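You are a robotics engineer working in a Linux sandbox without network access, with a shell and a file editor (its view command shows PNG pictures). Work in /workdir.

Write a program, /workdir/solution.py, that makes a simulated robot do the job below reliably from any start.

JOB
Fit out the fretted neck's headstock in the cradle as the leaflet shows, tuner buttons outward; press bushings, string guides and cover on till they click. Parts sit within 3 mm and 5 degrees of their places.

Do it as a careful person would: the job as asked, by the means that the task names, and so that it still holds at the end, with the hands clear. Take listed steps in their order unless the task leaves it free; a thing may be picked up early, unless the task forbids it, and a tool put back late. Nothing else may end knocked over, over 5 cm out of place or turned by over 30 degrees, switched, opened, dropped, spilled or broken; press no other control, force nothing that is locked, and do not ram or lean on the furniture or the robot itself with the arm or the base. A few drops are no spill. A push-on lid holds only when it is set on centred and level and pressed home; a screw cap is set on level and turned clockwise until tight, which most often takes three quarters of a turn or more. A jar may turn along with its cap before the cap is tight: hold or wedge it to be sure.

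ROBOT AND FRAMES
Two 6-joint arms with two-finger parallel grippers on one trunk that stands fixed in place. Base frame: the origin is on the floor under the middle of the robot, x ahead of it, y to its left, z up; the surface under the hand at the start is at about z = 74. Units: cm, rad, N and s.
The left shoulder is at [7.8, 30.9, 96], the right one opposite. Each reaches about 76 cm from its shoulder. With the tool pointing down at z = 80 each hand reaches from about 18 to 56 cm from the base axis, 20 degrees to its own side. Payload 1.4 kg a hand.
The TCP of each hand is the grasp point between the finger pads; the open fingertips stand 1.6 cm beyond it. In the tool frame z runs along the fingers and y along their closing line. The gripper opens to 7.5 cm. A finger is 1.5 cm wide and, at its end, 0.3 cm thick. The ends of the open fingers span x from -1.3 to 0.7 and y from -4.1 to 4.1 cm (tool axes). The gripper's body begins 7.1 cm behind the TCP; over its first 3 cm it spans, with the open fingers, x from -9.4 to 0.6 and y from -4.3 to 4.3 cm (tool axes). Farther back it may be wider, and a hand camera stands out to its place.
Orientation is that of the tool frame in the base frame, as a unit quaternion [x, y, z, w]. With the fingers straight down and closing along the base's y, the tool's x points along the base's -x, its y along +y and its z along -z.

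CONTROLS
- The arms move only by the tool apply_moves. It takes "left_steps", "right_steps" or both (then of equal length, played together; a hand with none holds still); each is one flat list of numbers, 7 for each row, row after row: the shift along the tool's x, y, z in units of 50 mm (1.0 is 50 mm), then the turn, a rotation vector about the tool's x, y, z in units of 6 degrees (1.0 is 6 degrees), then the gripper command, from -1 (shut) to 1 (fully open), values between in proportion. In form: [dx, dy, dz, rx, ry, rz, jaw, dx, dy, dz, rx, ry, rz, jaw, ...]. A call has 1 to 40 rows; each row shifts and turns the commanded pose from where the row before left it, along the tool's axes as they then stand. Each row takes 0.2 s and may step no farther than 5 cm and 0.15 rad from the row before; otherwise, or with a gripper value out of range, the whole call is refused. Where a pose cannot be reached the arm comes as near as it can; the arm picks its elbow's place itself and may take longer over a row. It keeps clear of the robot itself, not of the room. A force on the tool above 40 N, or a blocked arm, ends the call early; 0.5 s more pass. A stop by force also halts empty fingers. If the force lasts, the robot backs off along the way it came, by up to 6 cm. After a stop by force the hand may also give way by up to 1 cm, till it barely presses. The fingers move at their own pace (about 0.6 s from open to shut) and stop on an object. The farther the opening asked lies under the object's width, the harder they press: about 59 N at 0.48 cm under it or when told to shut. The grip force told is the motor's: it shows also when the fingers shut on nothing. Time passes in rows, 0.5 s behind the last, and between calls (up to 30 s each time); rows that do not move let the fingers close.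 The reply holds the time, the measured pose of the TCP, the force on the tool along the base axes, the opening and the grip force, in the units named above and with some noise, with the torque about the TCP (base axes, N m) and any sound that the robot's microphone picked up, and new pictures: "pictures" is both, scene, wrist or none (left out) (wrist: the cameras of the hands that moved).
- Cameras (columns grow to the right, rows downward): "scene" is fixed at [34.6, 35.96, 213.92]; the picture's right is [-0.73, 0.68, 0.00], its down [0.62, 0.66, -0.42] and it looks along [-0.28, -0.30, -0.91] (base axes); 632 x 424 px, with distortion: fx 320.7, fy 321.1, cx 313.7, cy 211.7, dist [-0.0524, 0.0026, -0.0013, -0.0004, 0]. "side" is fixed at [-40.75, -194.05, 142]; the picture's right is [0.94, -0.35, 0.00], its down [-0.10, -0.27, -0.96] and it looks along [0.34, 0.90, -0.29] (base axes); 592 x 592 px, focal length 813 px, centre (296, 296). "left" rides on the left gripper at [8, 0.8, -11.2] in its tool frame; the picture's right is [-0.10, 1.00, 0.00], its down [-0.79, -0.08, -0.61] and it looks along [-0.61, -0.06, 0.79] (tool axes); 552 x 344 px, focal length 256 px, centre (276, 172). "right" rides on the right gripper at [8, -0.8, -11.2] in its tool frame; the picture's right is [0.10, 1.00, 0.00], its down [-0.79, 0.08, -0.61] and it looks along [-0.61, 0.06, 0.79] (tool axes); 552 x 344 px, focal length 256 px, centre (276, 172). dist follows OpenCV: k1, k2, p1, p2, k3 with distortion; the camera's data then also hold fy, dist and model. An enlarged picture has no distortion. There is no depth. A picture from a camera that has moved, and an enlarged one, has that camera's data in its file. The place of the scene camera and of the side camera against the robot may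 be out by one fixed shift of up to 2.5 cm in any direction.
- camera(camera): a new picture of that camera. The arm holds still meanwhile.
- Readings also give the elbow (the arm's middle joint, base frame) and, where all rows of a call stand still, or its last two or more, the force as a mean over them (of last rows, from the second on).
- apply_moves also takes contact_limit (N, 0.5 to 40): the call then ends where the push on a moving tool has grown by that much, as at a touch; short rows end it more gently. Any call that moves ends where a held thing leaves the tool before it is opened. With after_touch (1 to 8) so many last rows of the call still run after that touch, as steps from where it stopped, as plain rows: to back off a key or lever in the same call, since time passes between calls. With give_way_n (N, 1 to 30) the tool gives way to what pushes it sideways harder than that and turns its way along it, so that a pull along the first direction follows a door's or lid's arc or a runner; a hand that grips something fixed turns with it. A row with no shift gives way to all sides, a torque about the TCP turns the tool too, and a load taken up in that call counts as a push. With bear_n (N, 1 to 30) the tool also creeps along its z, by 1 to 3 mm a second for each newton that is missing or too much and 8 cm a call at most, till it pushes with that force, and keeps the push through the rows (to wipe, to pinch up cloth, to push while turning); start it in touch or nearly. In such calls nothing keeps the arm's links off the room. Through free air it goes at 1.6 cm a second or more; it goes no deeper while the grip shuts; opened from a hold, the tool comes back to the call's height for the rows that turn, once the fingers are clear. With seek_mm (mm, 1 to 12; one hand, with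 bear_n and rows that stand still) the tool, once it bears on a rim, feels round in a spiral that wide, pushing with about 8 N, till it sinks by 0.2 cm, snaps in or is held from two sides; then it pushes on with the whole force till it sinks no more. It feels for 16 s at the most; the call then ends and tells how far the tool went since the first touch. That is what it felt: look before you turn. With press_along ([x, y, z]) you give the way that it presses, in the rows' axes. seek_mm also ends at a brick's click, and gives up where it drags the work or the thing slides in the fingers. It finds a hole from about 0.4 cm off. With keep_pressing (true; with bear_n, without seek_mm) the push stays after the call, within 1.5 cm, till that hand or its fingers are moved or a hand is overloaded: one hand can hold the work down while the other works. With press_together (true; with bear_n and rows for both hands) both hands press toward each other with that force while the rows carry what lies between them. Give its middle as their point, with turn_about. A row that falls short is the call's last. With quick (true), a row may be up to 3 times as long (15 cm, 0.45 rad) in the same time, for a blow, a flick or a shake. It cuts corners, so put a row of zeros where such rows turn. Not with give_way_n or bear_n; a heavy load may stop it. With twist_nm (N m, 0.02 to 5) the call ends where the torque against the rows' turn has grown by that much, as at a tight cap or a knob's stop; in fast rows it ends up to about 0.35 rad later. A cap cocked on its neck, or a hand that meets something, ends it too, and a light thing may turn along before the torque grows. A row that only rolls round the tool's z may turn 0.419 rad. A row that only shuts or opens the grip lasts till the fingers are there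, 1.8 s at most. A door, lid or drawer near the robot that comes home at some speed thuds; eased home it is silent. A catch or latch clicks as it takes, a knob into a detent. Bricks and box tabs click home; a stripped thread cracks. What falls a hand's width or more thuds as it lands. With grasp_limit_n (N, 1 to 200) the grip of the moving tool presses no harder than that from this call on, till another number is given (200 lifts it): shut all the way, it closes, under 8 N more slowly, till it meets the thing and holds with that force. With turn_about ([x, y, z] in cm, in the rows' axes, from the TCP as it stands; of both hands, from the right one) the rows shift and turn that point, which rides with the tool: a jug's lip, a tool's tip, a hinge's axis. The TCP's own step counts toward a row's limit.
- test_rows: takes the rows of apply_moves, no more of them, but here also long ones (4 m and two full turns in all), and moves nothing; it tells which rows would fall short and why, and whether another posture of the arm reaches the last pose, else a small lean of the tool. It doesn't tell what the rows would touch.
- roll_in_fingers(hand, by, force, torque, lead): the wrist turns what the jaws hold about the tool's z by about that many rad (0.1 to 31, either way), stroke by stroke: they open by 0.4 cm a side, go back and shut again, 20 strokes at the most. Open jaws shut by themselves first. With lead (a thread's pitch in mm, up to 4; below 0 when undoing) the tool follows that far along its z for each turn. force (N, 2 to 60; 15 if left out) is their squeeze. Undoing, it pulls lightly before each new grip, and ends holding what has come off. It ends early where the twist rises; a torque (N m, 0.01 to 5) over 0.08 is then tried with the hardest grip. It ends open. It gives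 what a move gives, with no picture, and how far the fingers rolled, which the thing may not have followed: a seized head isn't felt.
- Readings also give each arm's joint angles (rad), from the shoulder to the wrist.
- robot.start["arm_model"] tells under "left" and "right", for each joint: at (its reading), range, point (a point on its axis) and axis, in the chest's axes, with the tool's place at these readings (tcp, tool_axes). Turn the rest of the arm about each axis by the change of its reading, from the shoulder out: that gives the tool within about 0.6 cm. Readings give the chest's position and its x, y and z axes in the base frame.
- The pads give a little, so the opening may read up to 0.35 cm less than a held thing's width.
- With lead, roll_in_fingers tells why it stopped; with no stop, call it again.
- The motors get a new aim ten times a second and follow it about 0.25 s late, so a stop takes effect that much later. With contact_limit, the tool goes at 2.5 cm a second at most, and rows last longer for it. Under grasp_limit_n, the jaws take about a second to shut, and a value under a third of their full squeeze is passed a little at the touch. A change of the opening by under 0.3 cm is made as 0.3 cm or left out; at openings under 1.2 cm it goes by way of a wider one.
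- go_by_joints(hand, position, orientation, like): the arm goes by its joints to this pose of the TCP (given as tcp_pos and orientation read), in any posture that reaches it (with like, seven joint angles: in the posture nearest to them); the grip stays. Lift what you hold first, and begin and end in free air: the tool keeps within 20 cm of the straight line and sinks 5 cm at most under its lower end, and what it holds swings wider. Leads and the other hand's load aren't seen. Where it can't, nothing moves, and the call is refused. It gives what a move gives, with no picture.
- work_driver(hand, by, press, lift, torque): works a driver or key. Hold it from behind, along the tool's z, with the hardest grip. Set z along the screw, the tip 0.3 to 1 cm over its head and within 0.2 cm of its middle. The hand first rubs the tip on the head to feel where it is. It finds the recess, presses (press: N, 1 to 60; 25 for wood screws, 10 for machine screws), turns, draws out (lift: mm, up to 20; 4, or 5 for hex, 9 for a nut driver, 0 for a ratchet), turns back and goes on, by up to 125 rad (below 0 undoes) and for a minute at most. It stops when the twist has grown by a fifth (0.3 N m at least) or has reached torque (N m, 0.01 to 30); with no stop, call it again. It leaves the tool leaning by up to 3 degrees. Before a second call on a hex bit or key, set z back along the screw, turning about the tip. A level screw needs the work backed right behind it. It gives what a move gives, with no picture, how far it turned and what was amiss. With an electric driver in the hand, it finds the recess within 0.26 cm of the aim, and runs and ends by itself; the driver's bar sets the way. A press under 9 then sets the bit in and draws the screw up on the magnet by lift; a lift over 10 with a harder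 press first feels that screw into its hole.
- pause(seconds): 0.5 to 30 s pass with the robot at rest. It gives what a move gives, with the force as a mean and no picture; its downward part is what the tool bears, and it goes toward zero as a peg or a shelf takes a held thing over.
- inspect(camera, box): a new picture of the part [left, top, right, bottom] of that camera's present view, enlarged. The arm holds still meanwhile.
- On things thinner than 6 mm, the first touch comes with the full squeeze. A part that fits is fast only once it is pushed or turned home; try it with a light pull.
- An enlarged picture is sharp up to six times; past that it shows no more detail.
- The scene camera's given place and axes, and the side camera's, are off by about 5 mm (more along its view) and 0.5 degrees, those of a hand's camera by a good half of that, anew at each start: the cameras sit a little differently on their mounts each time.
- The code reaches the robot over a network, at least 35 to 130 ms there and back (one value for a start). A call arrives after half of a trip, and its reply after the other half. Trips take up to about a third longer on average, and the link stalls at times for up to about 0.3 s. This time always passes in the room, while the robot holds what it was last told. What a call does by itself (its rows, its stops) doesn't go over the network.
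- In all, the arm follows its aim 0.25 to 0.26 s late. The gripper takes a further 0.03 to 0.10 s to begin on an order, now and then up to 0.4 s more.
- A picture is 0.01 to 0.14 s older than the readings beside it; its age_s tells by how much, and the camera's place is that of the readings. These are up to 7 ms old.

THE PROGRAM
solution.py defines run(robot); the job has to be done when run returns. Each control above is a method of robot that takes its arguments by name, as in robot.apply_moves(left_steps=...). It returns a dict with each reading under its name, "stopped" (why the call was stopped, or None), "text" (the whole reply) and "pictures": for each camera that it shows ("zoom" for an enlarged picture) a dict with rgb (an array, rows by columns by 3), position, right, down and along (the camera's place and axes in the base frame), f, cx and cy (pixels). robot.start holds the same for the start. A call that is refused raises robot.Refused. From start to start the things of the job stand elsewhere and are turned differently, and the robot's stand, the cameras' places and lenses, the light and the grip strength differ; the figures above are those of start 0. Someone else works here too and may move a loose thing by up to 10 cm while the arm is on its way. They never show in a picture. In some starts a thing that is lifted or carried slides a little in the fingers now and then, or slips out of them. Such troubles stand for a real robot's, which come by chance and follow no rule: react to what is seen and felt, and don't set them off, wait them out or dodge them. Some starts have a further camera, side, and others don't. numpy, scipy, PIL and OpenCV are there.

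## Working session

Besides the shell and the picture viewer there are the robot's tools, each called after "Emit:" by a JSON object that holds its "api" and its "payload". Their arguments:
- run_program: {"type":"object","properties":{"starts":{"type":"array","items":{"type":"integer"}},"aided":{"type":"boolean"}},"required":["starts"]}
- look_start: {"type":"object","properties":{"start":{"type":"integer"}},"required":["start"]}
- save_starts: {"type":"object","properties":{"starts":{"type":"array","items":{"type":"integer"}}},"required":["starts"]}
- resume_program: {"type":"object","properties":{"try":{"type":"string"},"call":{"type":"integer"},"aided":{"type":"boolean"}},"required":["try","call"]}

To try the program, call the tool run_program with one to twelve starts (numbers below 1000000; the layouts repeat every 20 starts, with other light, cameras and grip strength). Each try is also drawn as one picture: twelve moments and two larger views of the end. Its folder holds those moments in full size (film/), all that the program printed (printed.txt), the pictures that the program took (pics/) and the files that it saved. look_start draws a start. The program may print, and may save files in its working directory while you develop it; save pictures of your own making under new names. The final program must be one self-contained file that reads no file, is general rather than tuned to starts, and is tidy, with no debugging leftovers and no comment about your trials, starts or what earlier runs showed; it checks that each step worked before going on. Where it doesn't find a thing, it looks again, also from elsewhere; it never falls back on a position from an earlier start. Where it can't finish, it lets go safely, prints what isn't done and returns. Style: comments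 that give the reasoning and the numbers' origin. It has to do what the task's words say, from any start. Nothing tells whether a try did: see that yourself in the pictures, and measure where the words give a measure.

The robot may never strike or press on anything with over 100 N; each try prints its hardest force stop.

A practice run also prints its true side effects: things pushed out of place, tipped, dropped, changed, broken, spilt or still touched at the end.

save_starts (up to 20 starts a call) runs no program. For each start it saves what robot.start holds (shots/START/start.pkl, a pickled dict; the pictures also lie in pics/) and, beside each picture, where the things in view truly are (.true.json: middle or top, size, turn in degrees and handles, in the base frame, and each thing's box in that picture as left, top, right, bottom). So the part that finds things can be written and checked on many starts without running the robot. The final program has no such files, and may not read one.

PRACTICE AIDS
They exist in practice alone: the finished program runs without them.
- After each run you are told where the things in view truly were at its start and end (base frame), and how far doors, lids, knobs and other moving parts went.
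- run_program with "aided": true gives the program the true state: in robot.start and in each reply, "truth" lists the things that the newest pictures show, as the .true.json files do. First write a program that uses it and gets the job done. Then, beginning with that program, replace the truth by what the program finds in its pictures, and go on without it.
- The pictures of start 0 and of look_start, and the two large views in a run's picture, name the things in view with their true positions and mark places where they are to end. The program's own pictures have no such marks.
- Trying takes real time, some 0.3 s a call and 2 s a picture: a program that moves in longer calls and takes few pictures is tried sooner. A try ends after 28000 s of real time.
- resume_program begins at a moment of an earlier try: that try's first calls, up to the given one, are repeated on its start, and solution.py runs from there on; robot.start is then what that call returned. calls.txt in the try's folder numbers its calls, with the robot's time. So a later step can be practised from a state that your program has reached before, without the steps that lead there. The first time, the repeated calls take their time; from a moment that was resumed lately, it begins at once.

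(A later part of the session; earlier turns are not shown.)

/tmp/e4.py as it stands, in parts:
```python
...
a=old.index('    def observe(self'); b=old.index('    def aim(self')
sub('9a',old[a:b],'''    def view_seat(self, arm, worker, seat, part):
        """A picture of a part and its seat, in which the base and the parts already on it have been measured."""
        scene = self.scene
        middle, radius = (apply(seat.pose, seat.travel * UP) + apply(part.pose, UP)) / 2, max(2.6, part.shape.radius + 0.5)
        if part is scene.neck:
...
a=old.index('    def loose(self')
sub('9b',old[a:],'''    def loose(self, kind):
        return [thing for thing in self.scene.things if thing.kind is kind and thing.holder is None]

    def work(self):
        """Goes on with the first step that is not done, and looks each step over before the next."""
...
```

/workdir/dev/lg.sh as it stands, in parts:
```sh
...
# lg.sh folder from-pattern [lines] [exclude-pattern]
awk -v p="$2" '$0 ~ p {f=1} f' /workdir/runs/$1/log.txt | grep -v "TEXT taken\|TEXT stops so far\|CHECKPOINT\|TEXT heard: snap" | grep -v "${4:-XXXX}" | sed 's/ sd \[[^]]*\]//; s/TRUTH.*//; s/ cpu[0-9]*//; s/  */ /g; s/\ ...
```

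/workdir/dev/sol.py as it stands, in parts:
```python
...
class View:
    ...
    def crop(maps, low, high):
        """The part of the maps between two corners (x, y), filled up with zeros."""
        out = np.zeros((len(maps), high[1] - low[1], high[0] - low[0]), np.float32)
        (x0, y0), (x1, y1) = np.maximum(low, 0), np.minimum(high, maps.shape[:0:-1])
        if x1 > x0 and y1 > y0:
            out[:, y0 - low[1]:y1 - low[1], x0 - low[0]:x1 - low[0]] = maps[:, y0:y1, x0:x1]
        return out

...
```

Emit:
{"api": "run_program", "payload": {"starts": [100,101,102,103,104,105,106,107,113,115,117,118], "aided": true}}

```text
start 100: the program ran to its end; ended at 1890 s after 1351 calls; force stops 0; side effects: none; picture: runs/022_start100/film.png
truly, at the start (base frame, cm): fretted neck middle [33.9, -36.1, 75.3], turned -88.0 degrees; machine head middle [33.2, 12.6, 75.9], turned 84.0 degrees; machine head middle [23.9, -0.7, 75.9], turned -11.0 degrees; machine head middle [28.1, 2.1, 75.9], turned 6.0 degrees; machine head middle [28.9, 7.5, 75.9], turned 118.0 degrees; machine head middle [38.9, 12.7, 75.9], turned 175.0 degrees; machine head middle [37.0, 7.5, 75.9], turned -92.0 degrees; slotted bone nut middle [27.6, 16.6, 74.6], turned -170.0 degrees; tuner bushing middle [53.2, 13.9, 76.0], turned 82.0 degrees; tuner bushing middle [33.0, 18.6, 74.6], turned -13.0 degrees; tuner bushing middle [30.5, 26.6, 74.6], turned 153.0 degrees; tuner bushing middle [47.9, 18.3, 76.0], turned -47.0 degrees; tuner bushing middle [35.8, -0.4, 74.6], turned -67.0 degrees; tuner bushing middle [38.4, 23.0, 74.6], turned 98.0 degrees; string guide middle [24.0, -15.7, 74.6], turned 45.0 degrees; string guide middle [50.2, 10.1, 74.5], turned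 -145.0 degrees
truly, at the end (base frame, cm): fretted neck middle [47.9, -27.5, 78.4], turned -90.0 degrees; machine head middle [44.2, 0.6, 77.9], turned 89.0 degrees; machine head middle [51.5, -3.2, 77.9], turned -90.0 degrees; machine head middle [44.2, -3.2, 77.9], turned 90.0 degrees; machine head middle [44.2, -7.0, 77.9], turned 89.0 degrees; machine head middle [51.5, 0.6, 77.9], turned -90.0 degrees; machine head middle [51.5, -7.0, 77.9], turned -90.0 degrees; slotted bone nut middle [27.6, 16.6, 74.6], turned -170.0 degrees; tuner bushing middle [50.3, -3.2, 78.3], turned 69.0 degrees; tuner bushing middle [45.5, 0.6, 78.3], turned -11.0 degrees; tuner bushing middle [50.3, 0.6, 78.3], turned -59.0 degrees; tuner bushing middle [45.5, -7.0, 78.3], turned -113.0 degrees; tuner bushing middle [45.5, -3.2, 78.3], turned 54.0 degrees; string guide middle [24.0, -15.7, 74.6], turned 45.0 degrees; string guide middle [50.2, 10.1, 74.5], turned -145.0 degrees; truss rod cover middle [55.3, 25.2, 74.6], turned 61.0 degrees
Setback: something holds the right arm back
Setback: the bushing is not where it was
Setback: the left arm fell short
Setback: the left arm fell short
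Setback: the left arm fell short
Setback: the left arm fell short
Setback: the left arm fell short
Setback: the left arm fell short
Setback: the string guide is not where it was
Setback: the left arm fell short
Setback: the left arm fell short
Setback: the left arm fell short
Setback: the left arm fell short
stopped by limit Counter({'string guide': 2, 'cover': 1, 'nut': 1})
1351 435

start 101: the program ran to its end; ended at 1925 s after 1694 calls; force stops 0; side effects: none; picture: runs/022_start101/film.png
truly, at the start (base frame, cm): fretted neck middle [44.5, -25.0, 75.3], turned -89.0 degrees; machine head middle [39.0, 12.1, 75.9], turned -12.0 degrees; machine head middle [56.6, 35.7, 75.9], turned 48.0 degrees; machine head middle [36.0, -2.6, 75.9], turned -26.0 degrees; machine head middle [65.0, 35.6, 75.9], turned 130.0 degrees; machine head middle [43.5, 24.7, 75.9], turned 116.0 degrees; machine head middle [45.7, 31.4, 75.9], turned 167.0 degrees; slotted bone nut middle [61.3, 23.8, 76.0], turned -144.0 degrees; tuner bushing middle [37.4, 27.5, 74.6], turned -29.0 degrees; tuner bushing middle [40.8, 17.4, 74.6], turned -146.0 degrees; tuner bushing middle [46.4, 37.1, 74.6], turned -39.0 degrees; tuner bushing middle [57.6, 22.4, 76.0], turned -169.0 degrees; tuner bushing middle [34.9, 15.4, 74.6], turned -48.0 degrees; tuner bushing middle [44.5, 16.8, 74.6], turned -145.0 degrees; string guide middle [38.4, 21.2, 74.6], turned 159.0 degrees; string guide middle [35.8, 3.8, 74.6], turned -150.0 degrees
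truly, at the end (base frame, cm): fretted neck middle [57.8, -17.6, 78.4], turned -90.0 degrees; machine head middle [61.5, 10.5, 77.9], turned -90.0 degrees; machine head middle [54.3, 2.9, 77.9], turned 89.0 degrees; machine head middle [61.5, 6.7, 77.9], turned -90.0 degrees; machine head middle [61.5, 2.9, 77.9], turned -90.0 degrees; machine head middle [54.3, 10.5, 77.9], turned 90.0 degrees; machine head middle [54.3, 6.7, 77.9], turned 90.0 degrees; slotted bone nut middle [57.8, -2.6, 79.6], turned -91.0 degrees; tuner bushing middle [55.5, 10.5, 78.3], turned -55.0 degrees; tuner bushing middle [60.3, 2.9, 78.3], turned -143.0 degrees; tuner bushing middle [60.3, 6.7, 78.3], turned -61.0 degrees; tuner bushing middle [60.3, 10.5, 78.3], turned 174.0 degrees; tuner bushing middle [55.5, 2.9, 78.3], turned -61.0 degrees; tuner bushing middle [55.5, 6.7, 78.3], turned -142.0 degrees; string guide middle [56.7, 4.8, 78.6], turned 164.0 degrees; string guide middle [59.1, 4.8, 78.6], turned 162.0 degrees
Setback: the machine head is not where it was
Setback: the fingers are stopped short of the machine head
Setback: the fingers are stopped short of the machine head
Setback: the right arm fell short
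All parts are fitted.
1694 535

start 102: the program ran to its end; ended at 2432 s after 2034 calls; force stops 0; side effects: none; picture: runs/022_start102/film.png
truly, at the start (base frame, cm): fretted neck middle [39.0, -32.3, 75.3], turned -89.0 degrees; machine head middle [55.5, 31.0, 75.9], turned -21.0 degrees; machine head middle [38.3, 26.1, 75.9], turned -65.0 degrees; machine head middle [40.3, 13.4, 75.9], turned -89.0 degrees; machine head middle [45.9, 21.3, 75.9], turned 134.0 degrees; machine head middle [39.5, 17.6, 75.9], turned 77.0 degrees; machine head middle [45.0, 7.5, 75.9], turned 52.0 degrees; slotted bone nut middle [50.5, 31.7, 74.6], turned -154.0 degrees; tuner bushing middle [33.7, 16.4, 74.6], turned -119.0 degrees; tuner bushing middle [65.5, 29.7, 74.6], turned 37.0 degrees; tuner bushing middle [45.2, 12.7, 74.6], turned 90.0 degrees; string guide middle [60.7, 30.7, 74.6], turned 118.0 degrees; string guide middle [35.2, 21.7, 74.6], turned 147.0 degrees; truss rod cover middle [36.3, 6.6, 74.6], turned 48.0 degrees; neck cradle middle [57.8, -23.0, 76.2], turned -90.0 degrees
truly, at the end (base frame, cm): fretted neck middle [57.9, -22.6, 78.4], turned -90.0 degrees; machine head middle [61.5, -2.1, 77.9], turned -90.0 degrees; machine head middle [61.5, 1.8, 77.9], turned -90.0 degrees; machine head middle [61.5, 5.6, 77.9], turned -90.0 degrees; machine head middle [54.3, -2.0, 77.9], turned 90.0 degrees; machine head middle [54.3, 1.8, 77.9], turned 90.0 degrees; machine head middle [54.3, 5.6, 77.9], turned 90.0 degrees; slotted bone nut middle [57.8, -7.6, 79.6], turned -89.0 degrees; tuner bushing middle [55.5, 5.5, 78.3], turned -119.0 degrees; tuner bushing middle [60.3, 1.7, 78.3], turned -173.0 degrees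; tuner bushing middle [55.5, -2.1, 78.3], turned -66.0 degrees; tuner bushing middle [60.3, 5.5, 78.3], turned 5.0 degrees; tuner bushing middle [55.5, 1.7, 78.3], turned 97.0 degrees; tuner bushing middle [60.3, -2.1, 78.3], turned -94.0 degrees; string guide middle [59.1, -0.2, 78.6], turned -135.0 degrees; string guide middle [56.7, -0.2, 78.6], turned -126.0 degrees
Setback: something is in the way of the left hand
Setback: something is in the way of the left hand
Setback: something is in the way of the left hand
Setback: something is in the way of the left hand
Setback: something is in the way of the left hand
Setback: something is in the way of the left hand
Setback: something is in the way of the left hand
Setback: something holds the left arm back
All parts are fitted.
2034 575

start 103: the program ran to its end; ended at 2514 s after 2045 calls; force stops 0; side effects: none; picture: runs/022_start103/film.png
truly, at the start (base frame, cm): fretted neck middle [37.0, -34.5, 75.3], turned -90.0 degrees; machine head middle [38.5, 17.7, 75.9], turned 66.0 degrees; machine head middle [42.4, 25.8, 75.9], turned -34.0 degrees; machine head middle [40.6, 0.2, 75.9], turned 92.0 degrees; machine head middle [38.9, 11.4, 75.9], turned 117.0 degrees; machine head middle [28.7, 3.7, 75.9], turned 173.0 degrees; machine head middle [34.8, 6.7, 75.9], turned 86.0 degrees; slotted bone nut middle [55.0, 14.4, 76.0], turned 6.0 degrees; tuner bushing middle [58.5, 23.5, 74.6], turned -115.0 degrees; tuner bushing middle [29.6, 26.5, 74.6], turned 173.0 degrees; tuner bushing middle [34.1, 0.7, 74.6], turned 164.0 degrees; tuner bushing middle [43.5, -5.9, 74.6], turned 27.0 degrees; tuner bushing middle [31.0, 23.1, 74.6], turned 84.0 degrees; tuner bushing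 middle [50.6, 11.7, 76.0], turned -117.0 degrees; string guide middle [50.8, 24.9, 74.6], turned 147.0 degrees; string guide middle [42.9, 5.1, 74.6], turned 65.0 degrees
truly, at the end (base frame, cm): fretted neck middle [52.9, -27.5, 78.4], turned -90.0 degrees; machine head middle [56.5, -3.2, 77.9], turned -90.0 degrees; machine head middle [56.5, 0.6, 77.9], turned -90.0 degrees; machine head middle [49.3, -7.0, 77.9], turned 90.0 degrees; machine head middle [49.3, 0.6, 77.9], turned 90.0 degrees; machine head middle [56.5, -7.0, 77.9], turned -90.0 degrees; machine head middle [49.3, -3.2, 77.9], turned 90.0 degrees; slotted bone nut middle [52.9, -12.5, 79.6], turned -90.0 degrees; tuner bushing middle [50.5, 0.6, 78.3], turned -146.0 degrees; tuner bushing middle [55.3, -7.0, 78.3], turned 130.0 degrees; tuner bushing middle [50.5, -3.2, 78.3], turned 164.0 degrees; tuner bushing middle [50.5, -7.0, 78.3], turned 23.0 degrees; tuner bushing middle [55.3, 0.6, 78.3], turned 103.0 degrees; tuner bushing middle [55.3, -3.2, 78.3], turned -116.0 degrees; string guide middle [54.1, -5.1, 78.6], turned -163.0 degrees; string guide middle [51.7, -5.1, 78.6], turned 137.0 degrees
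Setback: the right arm fell short
Setback: the fingers are stopped short of the cover
Setback: the nut is not where it was
Setback: the nut is not where it was
All parts are fitted.
2045 599

start 104: the program ran to its end; ended at 2397 s after 2000 calls; force stops 1, the hardest at 40 N; side effects: none; picture: runs/022_start104/film.png
truly, at the start (base frame, cm): fretted neck middle [43.0, -30.9, 75.3], turned -89.0 degrees; machine head middle [41.3, 23.2, 75.9], turned -118.0 degrees; machine head middle [41.9, 17.1, 75.9], turned 80.0 degrees; machine head middle [46.9, 24.6, 75.9], turned -15.0 degrees; machine head middle [45.4, 32.0, 75.9], turned 156.0 degrees; machine head middle [43.5, 10.3, 75.9], turned -119.0 degrees; machine head middle [36.6, 12.3, 75.9], turned 98.0 degrees; slotted bone nut middle [37.9, 29.9, 74.6], turned -116.0 degrees; tuner bushing middle [49.8, 29.6, 74.6], turned -167.0 degrees; tuner bushing middle [43.1, 5.6, 74.6], turned 91.0 degrees; tuner bushing middle [66.3, 17.2, 76.0], turned -115.0 degrees; tuner bushing middle [50.7, 16.3, 74.6], turned 51.0 degrees; string guide middle [54.5, 30.2, 74.6], turned -10.0 degrees; string guide middle [62.1, 14.0, 74.6], turned -19.0 degrees; truss rod cover middle [34.5, -2.9, 74.6], turned -145.0 degrees; bushing block middle [59.2, 21.0, 75.1], turned -90.0 degrees
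truly, at the end (base frame, cm): fretted neck middle [57.8, -22.5, 78.4], turned -90.0 degrees; machine head middle [61.5, 1.8, 77.9], turned -90.0 degrees; machine head middle [54.3, 1.8, 77.9], turned 90.0 degrees; machine head middle [61.5, -2.0, 77.9], turned -90.0 degrees; machine head middle [54.3, -2.0, 77.9], turned 90.0 degrees; machine head middle [61.5, 5.6, 77.9], turned -90.0 degrees; machine head middle [54.3, 5.6, 77.9], turned 90.0 degrees; slotted bone nut middle [58.0, -7.6, 79.6], turned -90.0 degrees; tuner bushing middle [55.5, 5.5, 78.3], turned 166.0 degrees; tuner bushing middle [60.3, 5.5, 78.3], turned -100.0 degrees; tuner bushing middle [55.5, -2.1, 78.3], turned 77.0 degrees; tuner bushing middle [55.5, 1.7, 78.3], turned -99.0 degrees; tuner bushing middle [60.3, 1.7, 78.3], turned -127.0 degrees; tuner bushing middle [60.3, -2.1, 78.3], turned -128.0 degrees; string guide middle [56.7, -0.2, 78.6], turned 162.0 degrees; string guide middle [59.1, -0.2, 78.6], turned -165.0 degrees
Setback: the string guide cannot be set down as it is held
Setback: the string guide is not in its seat
Setback: something holds the right arm back
Setback: the right arm: stopped in row 4 (right hand): the force on the tool passed its limit at 40 N (the readings are from after the stop); the commanded pose is now the measured one
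Setback: the nut cannot be set down as it is held
Setback: the nut is not where it was
All parts are fitted.
2000 623

start 105: the program ran to its end; ended at 2184 s after 1720 calls; force stops 0; side effects: none; picture: runs/022_start105/film.png
truly, at the start (base frame, cm): fretted neck middle [25.8, -31.1, 75.3], turned -89.0 degrees; machine head middle [29.2, 25.6, 75.9], turned 142.0 degrees; machine head middle [20.7, 22.3, 75.9], turned 112.0 degrees; machine head middle [22.0, 30.7, 75.9], turned -176.0 degrees; machine head middle [23.8, 13.4, 75.9], turned -47.0 degrees; machine head middle [36.6, 29.4, 75.9], turned 90.0 degrees; machine head middle [48.1, 32.2, 75.9], turned -149.0 degrees; slotted bone nut middle [47.0, 25.2, 76.0], turned 86.0 degrees; tuner bushing middle [33.4, -5.0, 74.6], turned -178.0 degrees; tuner bushing middle [29.4, 7.6, 74.6], turned -77.0 degrees; tuner bushing middle [43.3, 33.5, 74.6], turned 149.0 degrees; tuner bushing middle [34.6, 20.9, 74.6], turned 32.0 degrees; tuner bushing middle [33.0, 8.8, 74.6], turned -154.0 degrees; tuner bushing middle [25.0, 6.9, 74.6], turned 77.0 degrees; string guide middle [45.0, 14.3, 74.6], turned 160.0 degrees; string guide middle [29.3, 16.7, 74.6], turned 36.0 degrees
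truly, at the end (base frame, cm): fretted neck middle [42.8, -22.5, 78.4], turned -90.0 degrees; machine head middle [39.3, 5.6, 77.9], turned 90.0 degrees; machine head middle [46.5, 1.8, 77.9], turned -91.0 degrees; machine head middle [46.5, -2.1, 77.9], turned -90.0 degrees; machine head middle [46.5, 5.6, 77.9], turned -90.0 degrees; machine head middle [39.3, 1.7, 77.9], turned 90.0 degrees; machine head middle [39.2, -2.0, 77.9], turned 90.0 degrees; slotted bone nut middle [42.8, -7.6, 79.6], turned 89.0 degrees; tuner bushing middle [40.5, 1.7, 78.3], turned 169.0 degrees; tuner bushing middle [40.5, 5.5, 78.3], turned -67.0 degrees; tuner bushing middle [45.3, 1.7, 78.3], turned 103.0 degrees; tuner bushing middle [45.3, 5.5, 78.3], turned -4.0 degrees; tuner bushing middle [40.5, -2.1, 78.3], turned -167.0 degrees; tuner bushing middle [45.3, -2.1, 78.3], turned -14.0 degrees; string guide middle [44.1, -0.2, 78.6], turned 164.0 degrees; string guide middle [41.7, -0.2, 78.6], turned 138.0 degrees
Setback: the right arm fell short
Setback: the left arm fell short
Setback: the cover is not where it was
All parts are fitted.
1720 531

start 106: the program ran to its end; ended at 2597 s after 2172 calls; force stops 0; side effects: none; picture: runs/022_start106/film.png
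truly, at the start (base frame, cm): fretted neck middle [31.9, -40.8, 75.3], turned -85.0 degrees; machine head middle [33.1, 18.3, 75.9], turned -153.0 degrees; machine head middle [26.6, 12.2, 75.9], turned 179.0 degrees; machine head middle [27.1, 6.4, 75.9], turned -69.0 degrees; machine head middle [32.8, -0.2, 75.9], turned 69.0 degrees; machine head middle [43.7, 24.8, 75.9], turned -84.0 degrees; machine head middle [34.5, 6.8, 75.9], turned -87.0 degrees; slotted bone nut middle [40.1, 15.3, 76.0], turned -136.0 degrees; tuner bushing middle [51.8, 27.9, 74.6], turned 131.0 degrees; tuner bushing middle [43.3, 28.6, 74.6], turned -76.0 degrees; tuner bushing middle [46.1, 10.4, 76.0], turned 46.0 degrees; tuner bushing middle [26.5, 21.1, 74.6], turned 33.0 degrees; tuner bushing middle [55.6, 23.4, 74.6], turned 35.0 degrees; string guide middle [50.2, 22.8, 74.6], turned -167.0 degrees; string guide middle [38.7, 22.9, 74.6], turned -172.0 degrees; truss rod cover middle [47.4, 16.0, 76.1], turned 106.0 degrees
truly, at the end (base frame, cm): fretted neck middle [47.8, -27.6, 78.4], turned -90.0 degrees; machine head middle [51.5, 0.5, 77.9], turned -89.0 degrees; machine head middle [44.3, -3.3, 77.9], turned 90.0 degrees; machine head middle [51.5, -3.3, 77.9], turned -91.0 degrees; machine head middle [44.3, -7.1, 77.9], turned 90.0 degrees; machine head middle [44.3, 0.5, 77.9], turned 90.0 degrees; machine head middle [51.5, -7.1, 77.9], turned -90.0 degrees; slotted bone nut middle [47.8, -12.6, 79.6], turned -90.0 degrees; tuner bushing middle [45.4, -3.3, 78.3], turned 82.0 degrees; tuner bushing middle [50.2, 0.5, 78.3], turned 27.0 degrees; tuner bushing middle [45.4, -7.1, 78.3], turned -117.0 degrees; tuner bushing middle [45.4, 0.5, 78.3], turned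 32.0 degrees; tuner bushing middle [50.2, -7.1, 78.3], turned -12.0 degrees; tuner bushing middle [50.2, -3.3, 78.3], turned 4.0 degrees; string guide middle [46.6, -5.2, 78.6], turned -166.0 degrees; string guide middle [49.0, -5.2, 78.6], turned -144.0 degrees
Setback: something is in the way of the left hand
Setback: something holds the right arm back
Setback: the left arm fell short
Setback: the cover cannot be set down as it is held
All parts are fitted.
2172 628

start 107: the program ran to its end; ended at 2616 s after 2100 calls; force stops 0; side effects: none; picture: runs/022_start107/film.png
truly, at the start (base frame, cm): fretted neck middle [27.8, -42.4, 75.3], turned -94.0 degrees; machine head middle [26.7, 11.5, 75.9], turned 160.0 degrees; machine head middle [29.7, 4.4, 75.9], turned 80.0 degrees; machine head middle [25.9, 18.3, 75.9], turned -86.0 degrees; machine head middle [21.7, 3.6, 75.9], turned 89.0 degrees; machine head middle [46.3, 21.2, 75.9], turned -85.0 degrees; machine head middle [32.5, 9.4, 75.9], turned 87.0 degrees; slotted bone nut middle [49.4, 7.2, 76.0], turned -124.0 degrees; tuner bushing middle [25.1, -5.1, 74.6], turned -4.0 degrees; tuner bushing middle [33.3, 14.0, 74.6], turned -77.0 degrees; tuner bushing middle [30.7, -6.8, 74.6], turned -177.0 degrees; tuner bushing middle [35.2, 23.7, 74.6], turned 71.0 degrees; tuner bushing middle [20.2, 19.4, 74.6], turned -166.0 degrees; tuner bushing middle [29.8, -2.5, 74.6], turned 172.0 degrees; string guide middle [40.5, 21.9, 74.6], turned 17.0 degrees; string guide middle [45.6, 3.8, 74.6], turned 162.0 degrees
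truly, at the end (base frame, cm): fretted neck middle [42.9, -32.6, 78.4], turned -90.0 degrees; machine head middle [39.3, -12.1, 77.9], turned 90.0 degrees; machine head middle [39.3, -4.5, 77.9], turned 90.0 degrees; machine head middle [46.5, -8.3, 77.9], turned -90.0 degrees; machine head middle [46.5, -4.5, 77.9], turned -90.0 degrees; machine head middle [46.5, -12.1, 77.9], turned -90.0 degrees; machine head middle [39.3, -8.3, 77.9], turned 90.0 degrees; slotted bone nut middle [43.1, -17.6, 79.6], turned -90.0 degrees; tuner bushing middle [40.5, -4.5, 78.3], turned -24.0 degrees; tuner bushing middle [45.3, -4.5, 78.3], turned -92.0 degrees; tuner bushing middle [40.5, -8.3, 78.3], turned 165.0 degrees; tuner bushing middle [45.3, -8.3, 78.3], turned 41.0 degrees; tuner bushing middle [45.3, -12.1, 78.3], turned 13.0 degrees; tuner bushing middle [40.5, -12.1, 78.3], turned 126.0 degrees; string guide middle [44.1, -10.2, 78.6], turned -148.0 degrees; string guide middle [41.7, -10.2, 78.6], turned -108.0 degrees
Setback: the right arm fell short
Setback: the right arm fell short
Setback: the bushing is not where it was
Setback: the string guide did not go in
Setback: the cover cannot be set down as it is held
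All parts are fitted.
2100 659

start 113: the program ran to its end; ended at 1896 s after 1567 calls; force stops 1, the hardest at 40 N; side effects: none; picture: runs/022_start113/film.png
truly, at the start (base frame, cm): fretted neck middle [44.3, -30.0, 75.3], turned -88.0 degrees; machine head middle [62.9, 34.7, 75.9], turned -166.0 degrees; machine head middle [34.7, 24.7, 75.9], turned -76.0 degrees; machine head middle [34.6, 35.2, 75.9], turned -71.0 degrees; machine head middle [46.9, 31.6, 75.9], turned 173.0 degrees; machine head middle [46.1, 24.8, 75.9], turned 132.0 degrees; machine head middle [40.4, 20.1, 75.9], turned -3.0 degrees; slotted bone nut middle [55.5, 35.6, 74.6], turned 16.0 degrees; tuner bushing middle [44.9, 16.6, 74.6], turned -75.0 degrees; tuner bushing middle [36.1, 14.9, 74.6], turned 50.0 degrees; tuner bushing middle [41.9, 33.8, 74.6], turned -105.0 degrees; tuner bushing middle [35.4, 8.3, 74.6], turned 20.0 degrees; tuner bushing middle [41.2, 15.1, 74.6], turned 92.0 degrees; tuner bushing middle [41.9, 8.5, 74.6], turned -51.0 degrees; string guide middle [47.9, 38.4, 74.6], turned -77.0 degrees; string guide middle [40.4, 26.9, 74.6], turned 99.0 degrees
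truly, at the end (base frame, cm): fretted neck middle [57.9, -17.5, 78.4], turned -90.0 degrees; machine head middle [61.5, 3.0, 77.9], turned -90.0 degrees; machine head middle [61.5, 6.8, 77.9], turned -90.0 degrees; machine head middle [61.5, 10.6, 77.9], turned -90.0 degrees; machine head middle [54.3, 6.8, 77.9], turned 90.0 degrees; machine head middle [54.3, 10.6, 77.9], turned 90.0 degrees; machine head middle [54.3, 3.0, 77.9], turned 90.0 degrees; slotted bone nut middle [57.9, -2.5, 79.6], turned -90.0 degrees; tuner bushing middle [55.5, 3.0, 78.3], turned -96.0 degrees; tuner bushing middle [60.3, 6.8, 78.3], turned 50.0 degrees; tuner bushing middle [55.5, 10.6, 78.3], turned -126.0 degrees; tuner bushing middle [60.3, 3.0, 78.3], turned 25.0 degrees; tuner bushing middle [60.3, 10.6, 78.3], turned 100.0 degrees; tuner bushing middle [55.5, 6.8, 78.3], turned -35.0 degrees; string guide middle [59.1, 4.9, 78.6], turned -176.0 degrees; string guide middle [56.7, 4.9, 78.6], turned 105.0 degrees
All parts are fitted.
1567 491

start 115: the program ran to its end; ended at 1864 s after 1563 calls; force stops 0; side effects: none; picture: runs/022_start115/film.png
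truly, at the start (base frame, cm): fretted neck middle [32.0, -24.5, 75.3], turned -90.0 degrees; machine head middle [26.3, 26.5, 75.9], turned 20.0 degrees; machine head middle [41.9, 38.2, 75.9], turned 100.0 degrees; machine head middle [30.0, 13.4, 75.9], turned -8.0 degrees; machine head middle [36.7, 28.6, 75.9], turned 77.0 degrees; machine head middle [25.7, 33.3, 75.9], turned 77.0 degrees; machine head middle [35.2, 11.3, 75.9], turned -89.0 degrees; slotted bone nut middle [35.6, 18.2, 74.6], turned 60.0 degrees; tuner bushing middle [42.5, 25.5, 76.0], turned 147.0 degrees; tuner bushing middle [25.9, 12.4, 74.6], turned -180.0 degrees; tuner bushing middle [38.4, 4.2, 74.6], turned -116.0 degrees; tuner bushing middle [38.3, -5.0, 74.6], turned 35.0 degrees; tuner bushing middle [43.4, 21.4, 76.0], turned 2.0 degrees; tuner bushing middle [55.2, 35.4, 74.6], turned 70.0 degrees; string guide middle [25.3, -2.2, 74.6], turned -92.0 degrees; string guide middle [30.9, 35.3, 74.6], turned -26.0 degrees
truly, at the end (base frame, cm): fretted neck middle [47.9, -17.5, 78.4], turned -90.0 degrees; machine head middle [51.4, 3.0, 77.9], turned -91.0 degrees; machine head middle [44.2, 6.8, 77.9], turned 89.0 degrees; machine head middle [44.2, 3.0, 77.9], turned 90.0 degrees; machine head middle [44.3, 10.6, 77.9], turned 90.0 degrees; machine head middle [51.5, 10.6, 77.9], turned -90.0 degrees; machine head middle [51.5, 6.8, 77.9], turned -91.0 degrees; slotted bone nut middle [47.7, -2.5, 79.6], turned 90.0 degrees; tuner bushing middle [45.4, 10.6, 78.3], turned 132.0 degrees; tuner bushing middle [45.4, 6.8, 78.3], turned -112.0 degrees; tuner bushing middle [50.2, 10.6, 78.3], turned -83.0 degrees; tuner bushing middle [50.2, 6.8, 78.3], turned 66.0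 degrees; tuner bushing middle [45.4, 3.0, 78.3], turned -22.0 degrees; tuner bushing middle [50.2, 3.0, 78.3], turned 38.0 degrees; string guide middle [49.0, 4.9, 78.6], turned -165.0 degrees; string guide middle [46.6, 4.9, 78.6], turned -119.0 degrees
Setback: the string guide is not where it was
All parts are fitted.
1563 502

start 117: the program ran to its end; ended at 2429 s after 1920 calls; force stops 0; side effects: none; picture: runs/022_start117/film.png
truly, at the start (base frame, cm): fretted neck middle [39.1, -41.1, 75.2], turned -93.0 degrees; machine head middle [36.7, 4.4, 75.9], turned 168.0 degrees; machine head middle [30.5, -15.7, 75.9], turned 9.0 degrees; machine head middle [41.8, 20.8, 75.9], turned 67.0 degrees; machine head middle [42.4, -4.5, 75.9], turned 13.0 degrees; machine head middle [42.5, 5.5, 75.9], turned -6.0 degrees; machine head middle [35.3, -4.8, 75.9], turned 71.0 degrees; slotted bone nut middle [52.4, 20.7, 74.6], turned -146.0 degrees; tuner bushing middle [52.4, 15.9, 76.0], turned -136.0 degrees; tuner bushing middle [31.6, 8.6, 74.6], turned 73.0 degrees; tuner bushing middle [41.4, 14.6, 74.6], turned -174.0 degrees; tuner bushing middle [30.1, -9.4, 74.6], turned 4.0 degrees; tuner bushing middle [40.8, 10.7, 74.6], turned 4.0 degrees; tuner bushing middle [59.2, 6.4, 76.0], turned 85.0 degrees; string guide middle [59.6, 21.6, 74.6], turned 161.0 degrees; string guide middle [32.1, 17.7, 74.6], turned 162.0 degrees
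truly, at the end (base frame, cm): fretted neck middle [52.8, -32.5, 78.4], turned -90.0 degrees; machine head middle [49.3, -12.0, 77.9], turned 91.0 degrees; machine head middle [56.5, -8.2, 77.9], turned -90.0 degrees; machine head middle [56.5, -4.4, 77.9], turned -90.0 degrees; machine head middle [49.3, -4.4, 77.9], turned 89.0 degrees; machine head middle [56.5, -12.1, 77.9], turned -90.0 degrees; machine head middle [49.3, -8.2, 77.9], turned 90.0 degrees; slotted bone nut middle [52.8, -17.5, 79.6], turned 90.0 degrees; tuner bushing middle [55.3, -12.0, 78.3], turned 158.0 degrees; tuner bushing middle [50.5, -8.2, 78.3], turned 49.0 degrees; tuner bushing middle [55.3, -4.4, 78.3], turned 171.0 degrees; tuner bushing middle [50.5, -12.0, 78.3], turned 6.0 degrees; tuner bushing middle [50.5, -4.4, 78.3], turned -11.0 degrees; tuner bushing middle [55.3, -8.2, 78.3], turned 72.0 degrees; string guide middle [54.1, -10.1, 78.6], turned -180.0 degrees; string guide middle [51.7, -10.1, 78.6], turned -106.0 degrees
Setback: the machine head cannot be set down as it is held
Setback: the string guide is not where it was
Setback: the right arm fell short
Setback: the string guide is not where it was
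All parts are fitted.
1920 558

start 118: the program ran to its end; ended at 2255 s after 1779 calls; force stops 0; side effects: none; picture: runs/022_start118/film.png
truly, at the start (base frame, cm): fretted neck middle [40.0, -31.3, 75.3], turned -89.0 degrees; machine head middle [33.3, 14.2, 75.9], turned -126.0 degrees; machine head middle [33.1, 30.5, 75.9], turned -35.0 degrees; machine head middle [35.9, 5.0, 75.9], turned -162.0 degrees; machine head middle [56.9, 30.6, 75.9], turned -18.0 degrees; machine head middle [32.2, -13.2, 75.9], turned -178.0 degrees; machine head middle [41.9, 12.6, 75.9], turned 125.0 degrees; slotted bone nut middle [38.7, 26.5, 74.6], turned 180.0 degrees; tuner bushing middle [31.1, 24.2, 74.6], turned 121.0 degrees; tuner bushing middle [33.0, 0.1, 74.6], turned -74.0 degrees; tuner bushing middle [55.8, 15.0, 74.7], turned -160.0 degrees; tuner bushing middle [28.7, 20.5, 74.6], turned 150.0 degrees; tuner bushing middle [46.5, 30.9, 74.6], turned -2.0 degrees; tuner bushing middle [42.9, 5.2, 74.6], turned 59.0 degrees; string guide middle [41.2, 17.8, 74.6], turned 2.0 degrees; string guide middle [36.9, 20.8, 74.6], turned 96.0 degrees
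truly, at the end (base frame, cm): fretted neck middle [52.8, -22.5, 78.4], turned -90.0 degrees; machine head middle [56.5, 5.5, 77.9], turned -90.0 degrees; machine head middle [56.5, 1.8, 77.9], turned -90.0 degrees; machine head middle [49.3, -2.0, 77.9], turned 90.0 degrees; machine head middle [56.5, -2.0, 77.9], turned -90.0 degrees; machine head middle [49.3, 1.7, 77.9], turned 90.0 degrees; machine head middle [49.3, 5.5, 77.9], turned 90.0 degrees; slotted bone nut middle [52.8, -7.6, 79.6], turned 91.0 degrees; tuner bushing middle [50.5, 1.7, 78.3], turned 107.0 degrees; tuner bushing middle [50.6, 5.5, 78.3], turned -55.0 degrees; tuner bushing middle [55.3, 1.7, 78.3], turned -22.0 degrees; tuner bushing middle [55.3, -2.1, 78.3], turned 99.0 degrees; tuner bushing middle [55.4, 5.5, 78.3], turned -32.0 degrees; tuner bushing middle [50.5, -2.1, 78.3], turned 49.0 degrees; string guide middle [54.1, -0.2, 78.6], turned -164.0 degrees; string guide middle [51.7, -0.2, 78.6], turned 138.0 degrees
Setback: the nut cannot be set down as it is held
Setback: something holds the right arm back
All parts are fitted.
1779 566
```

```bash
cd /workdir && cp -r src bak/src_run022; python3 -c "
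from PIL import Image
im=Image.open('runs/022_start107/film.png'); print(im.size); w,h=im.size; im.crop((0,int(h*0.55),w,h)).save('v/a.png')"
```

```text
(1280, 1000)
```

View /workdir/v/a.png

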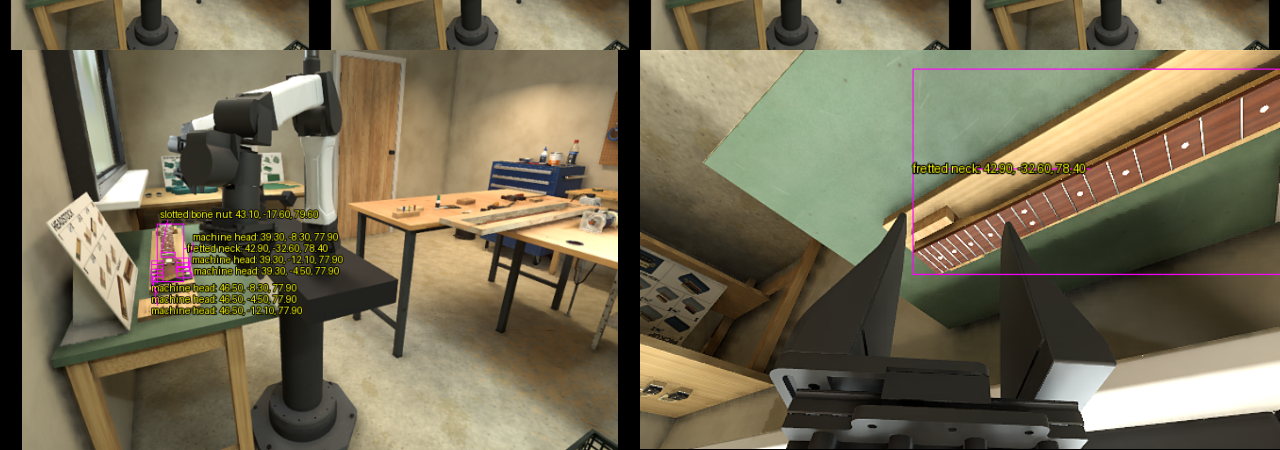

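```bash
cd /workdir && grep -n "SETBACK\|HALT\|out of reach\|PLAN\|RECOVER" runs/022_start100/log.txt | sed 's/ cpu[0-9]*//; s/  */ /g; s/TEXT.*(row/(/' | cut -c1-150 | tail -52 | head -40
```

```text
379:[c694 p240] PLAN bushing [31.9 18.7 74.8] left cost 0.3 hold 0 yaw 330 pitch 15 open 2.5 seat [3.8 2.4 0.6]
424:[c768 p267] PLAN bushing [37.3 23. 74.8] left cost 0.5 hold 0 yaw 0 pitch 20 open 2.5 seat [0. 2.4 0.6]
472:[c855 p296] PLAN bushing [46.9 18.4 76.1] left cost 0.5 hold 0 yaw 345 pitch 20 open 2.5 seat [ 3.8 -2.4 0.6]
520:[c933 p325] PLAN bushing [52.2 14. 76.1] left cost 0.8 hold 0 yaw 345 pitch 25 open 2.5 seat [ 0. -2.4 0.6]
570:[c1026 p355] PLAN bushing [29.4 26.6 74.8] left cost 1.3 hold 0 yaw 45 pitch 30 open 2.5 seat [-3.8 -2.4 0.6]
574:[c1035 p357] SETBACK the bushing is not where it was [29.436 26.658 74.822]
575:[c1035 p357] RECOVER [29.436 26.658 74.822]
584:[c1052 p363] PLAN bushing [29.9 26. 74.7] left cost 3.5 hold 0 yaw -47 pitch -30 open 2.5 seat [-3.8 -2.4 0.6]
634:[c1133 p392] PLAN string guide [ 22.8 -16. 74.6] left cost 9.0 hold 0 yaw -133 pitch 15 open 2.2 STOPOVER [ 26.6 -13.2 74.2]
636:[c1139 p392] ( 5: the arm would meet the robot's body; short by 0.5 cm and 0.0 rad)
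637:[c1140 p392] SETBACK the left arm fell short
639:[c1146 p393] ( 1: the arm would meet the robot's body; short by 1.4 cm and 0.017 rad)
640:[c1147 p393] SETBACK the left arm fell short
641:[c1147 p393] RECOVER None
649:[c1159 p396] PLAN string guide [ 22.7 -16. 74.6] left cost 9.2 hold 0 yaw -134 pitch 15 open 2.2 STOPOVER [ 26.6 -13.2 74.2]
652:[c1166 p397] ( 2: the arm would meet the robot's body; short by 0.6 cm and 0.0 rad)
653:[c1167 p397] SETBACK the left arm fell short
654:[c1167 p397] RECOVER None
662:[c1179 p400] PLAN string guide [ 22.7 -16.1 74.6] left cost 10.9 hold 0 yaw -134 pitch 15 open 2.2 STOPOVER [ 26.6 -13.2 74.2]
665:[c1186 p401] ( 2: the arm would meet the robot's body; short by 0.4 cm and 0.0 rad)
666:[c1187 p401] SETBACK the left arm fell short
667:[c1187 p401] RECOVER None
676:[c1199 p404] PLAN string guide [ 22.7 -16. 74.6] left cost 11.5 hold 0 yaw -134 pitch 15 open 2.2 STOPOVER [ 26.6 -13.2 74.2]
679:[c1206 p405] ( 2: the arm would meet the robot's body; short by 0.7 cm and 0.017 rad)
680:[c1207 p405] SETBACK the left arm fell short
681:[c1207 p405] RECOVER None
689:[c1219 p408] PLAN string guide [ 22.7 -16. 74.6] left cost 10.8 hold 0 yaw -134 pitch 15 open 2.2 STOPOVER [ 26.6 -13.1 74.2]
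692:[c1226 p409] ( 2: the arm would meet the robot's body; short by 0.6 cm and 0.017 rad)
693:[c1227 p409] SETBACK the left arm fell short
694:[c1227 p409] RECOVER None
702:[c1239 p412] PLAN string guide [ 22.7 -16. 74.6] left cost 13.1 hold 0 yaw -134 pitch 15 open 2.2 STOPOVER [26.6 -5.6 74.2]
705:[c1246 p413] ( 2: the arm would meet the robot's body; short by 0.7 cm and 0.0 rad)
706:[c1247 p413] SETBACK the left arm fell short
707:[c1247 p413] RECOVER None
715:[c1259 p416] PLAN string guide [22.8 1.3 74.5] left cost 15.1 hold 0 yaw -164 pitch 15 open 2.2 STOPOVER [26.6 -7.1 74.2]
717:[c1266 p417] SETBACK the string guide is not where it was [22.769 1.35 74.523]
718:[c1266 p417] RECOVER [22.769 1.35 74.523]
727:[c1283 p422] PLAN string guide [ 22.6 -16. 74.6] left cost 11.3 hold 0 yaw -134 pitch 15 open 2.2 STOPOVER [27.3 8. 74.2]
730:[c1290 p423] ( 2: the arm would meet the robot's body; short by 0.5 cm and 0.0 rad)
731:[c1291 p423] SETBACK the left arm fell short
```

```bash
cd /workdir && ls && wc -l src/*.py
```

```text
an.py
an2.py
ba0.py
ba1.pkl
ba1.py
bak
body.py
build.sh
cams0.pkl
dev
em.py
lay.py
meas.py
mk.sh
mont.py
pics
rect.py
runs
shots
solution.py
src
start0
tri.py
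v
   115 src/1_maths.py
   282 src/2_shapes.py
   251 src/3_vision.py
   391 src/4_arm.py
   436 src/5_scene.py
   157 src/6_evidence.py
   220 src/7_survey.py
   235 src/8_plan.py
   247 src/9a_hands.py
   189 src/9b_job.py
  2523 total
```

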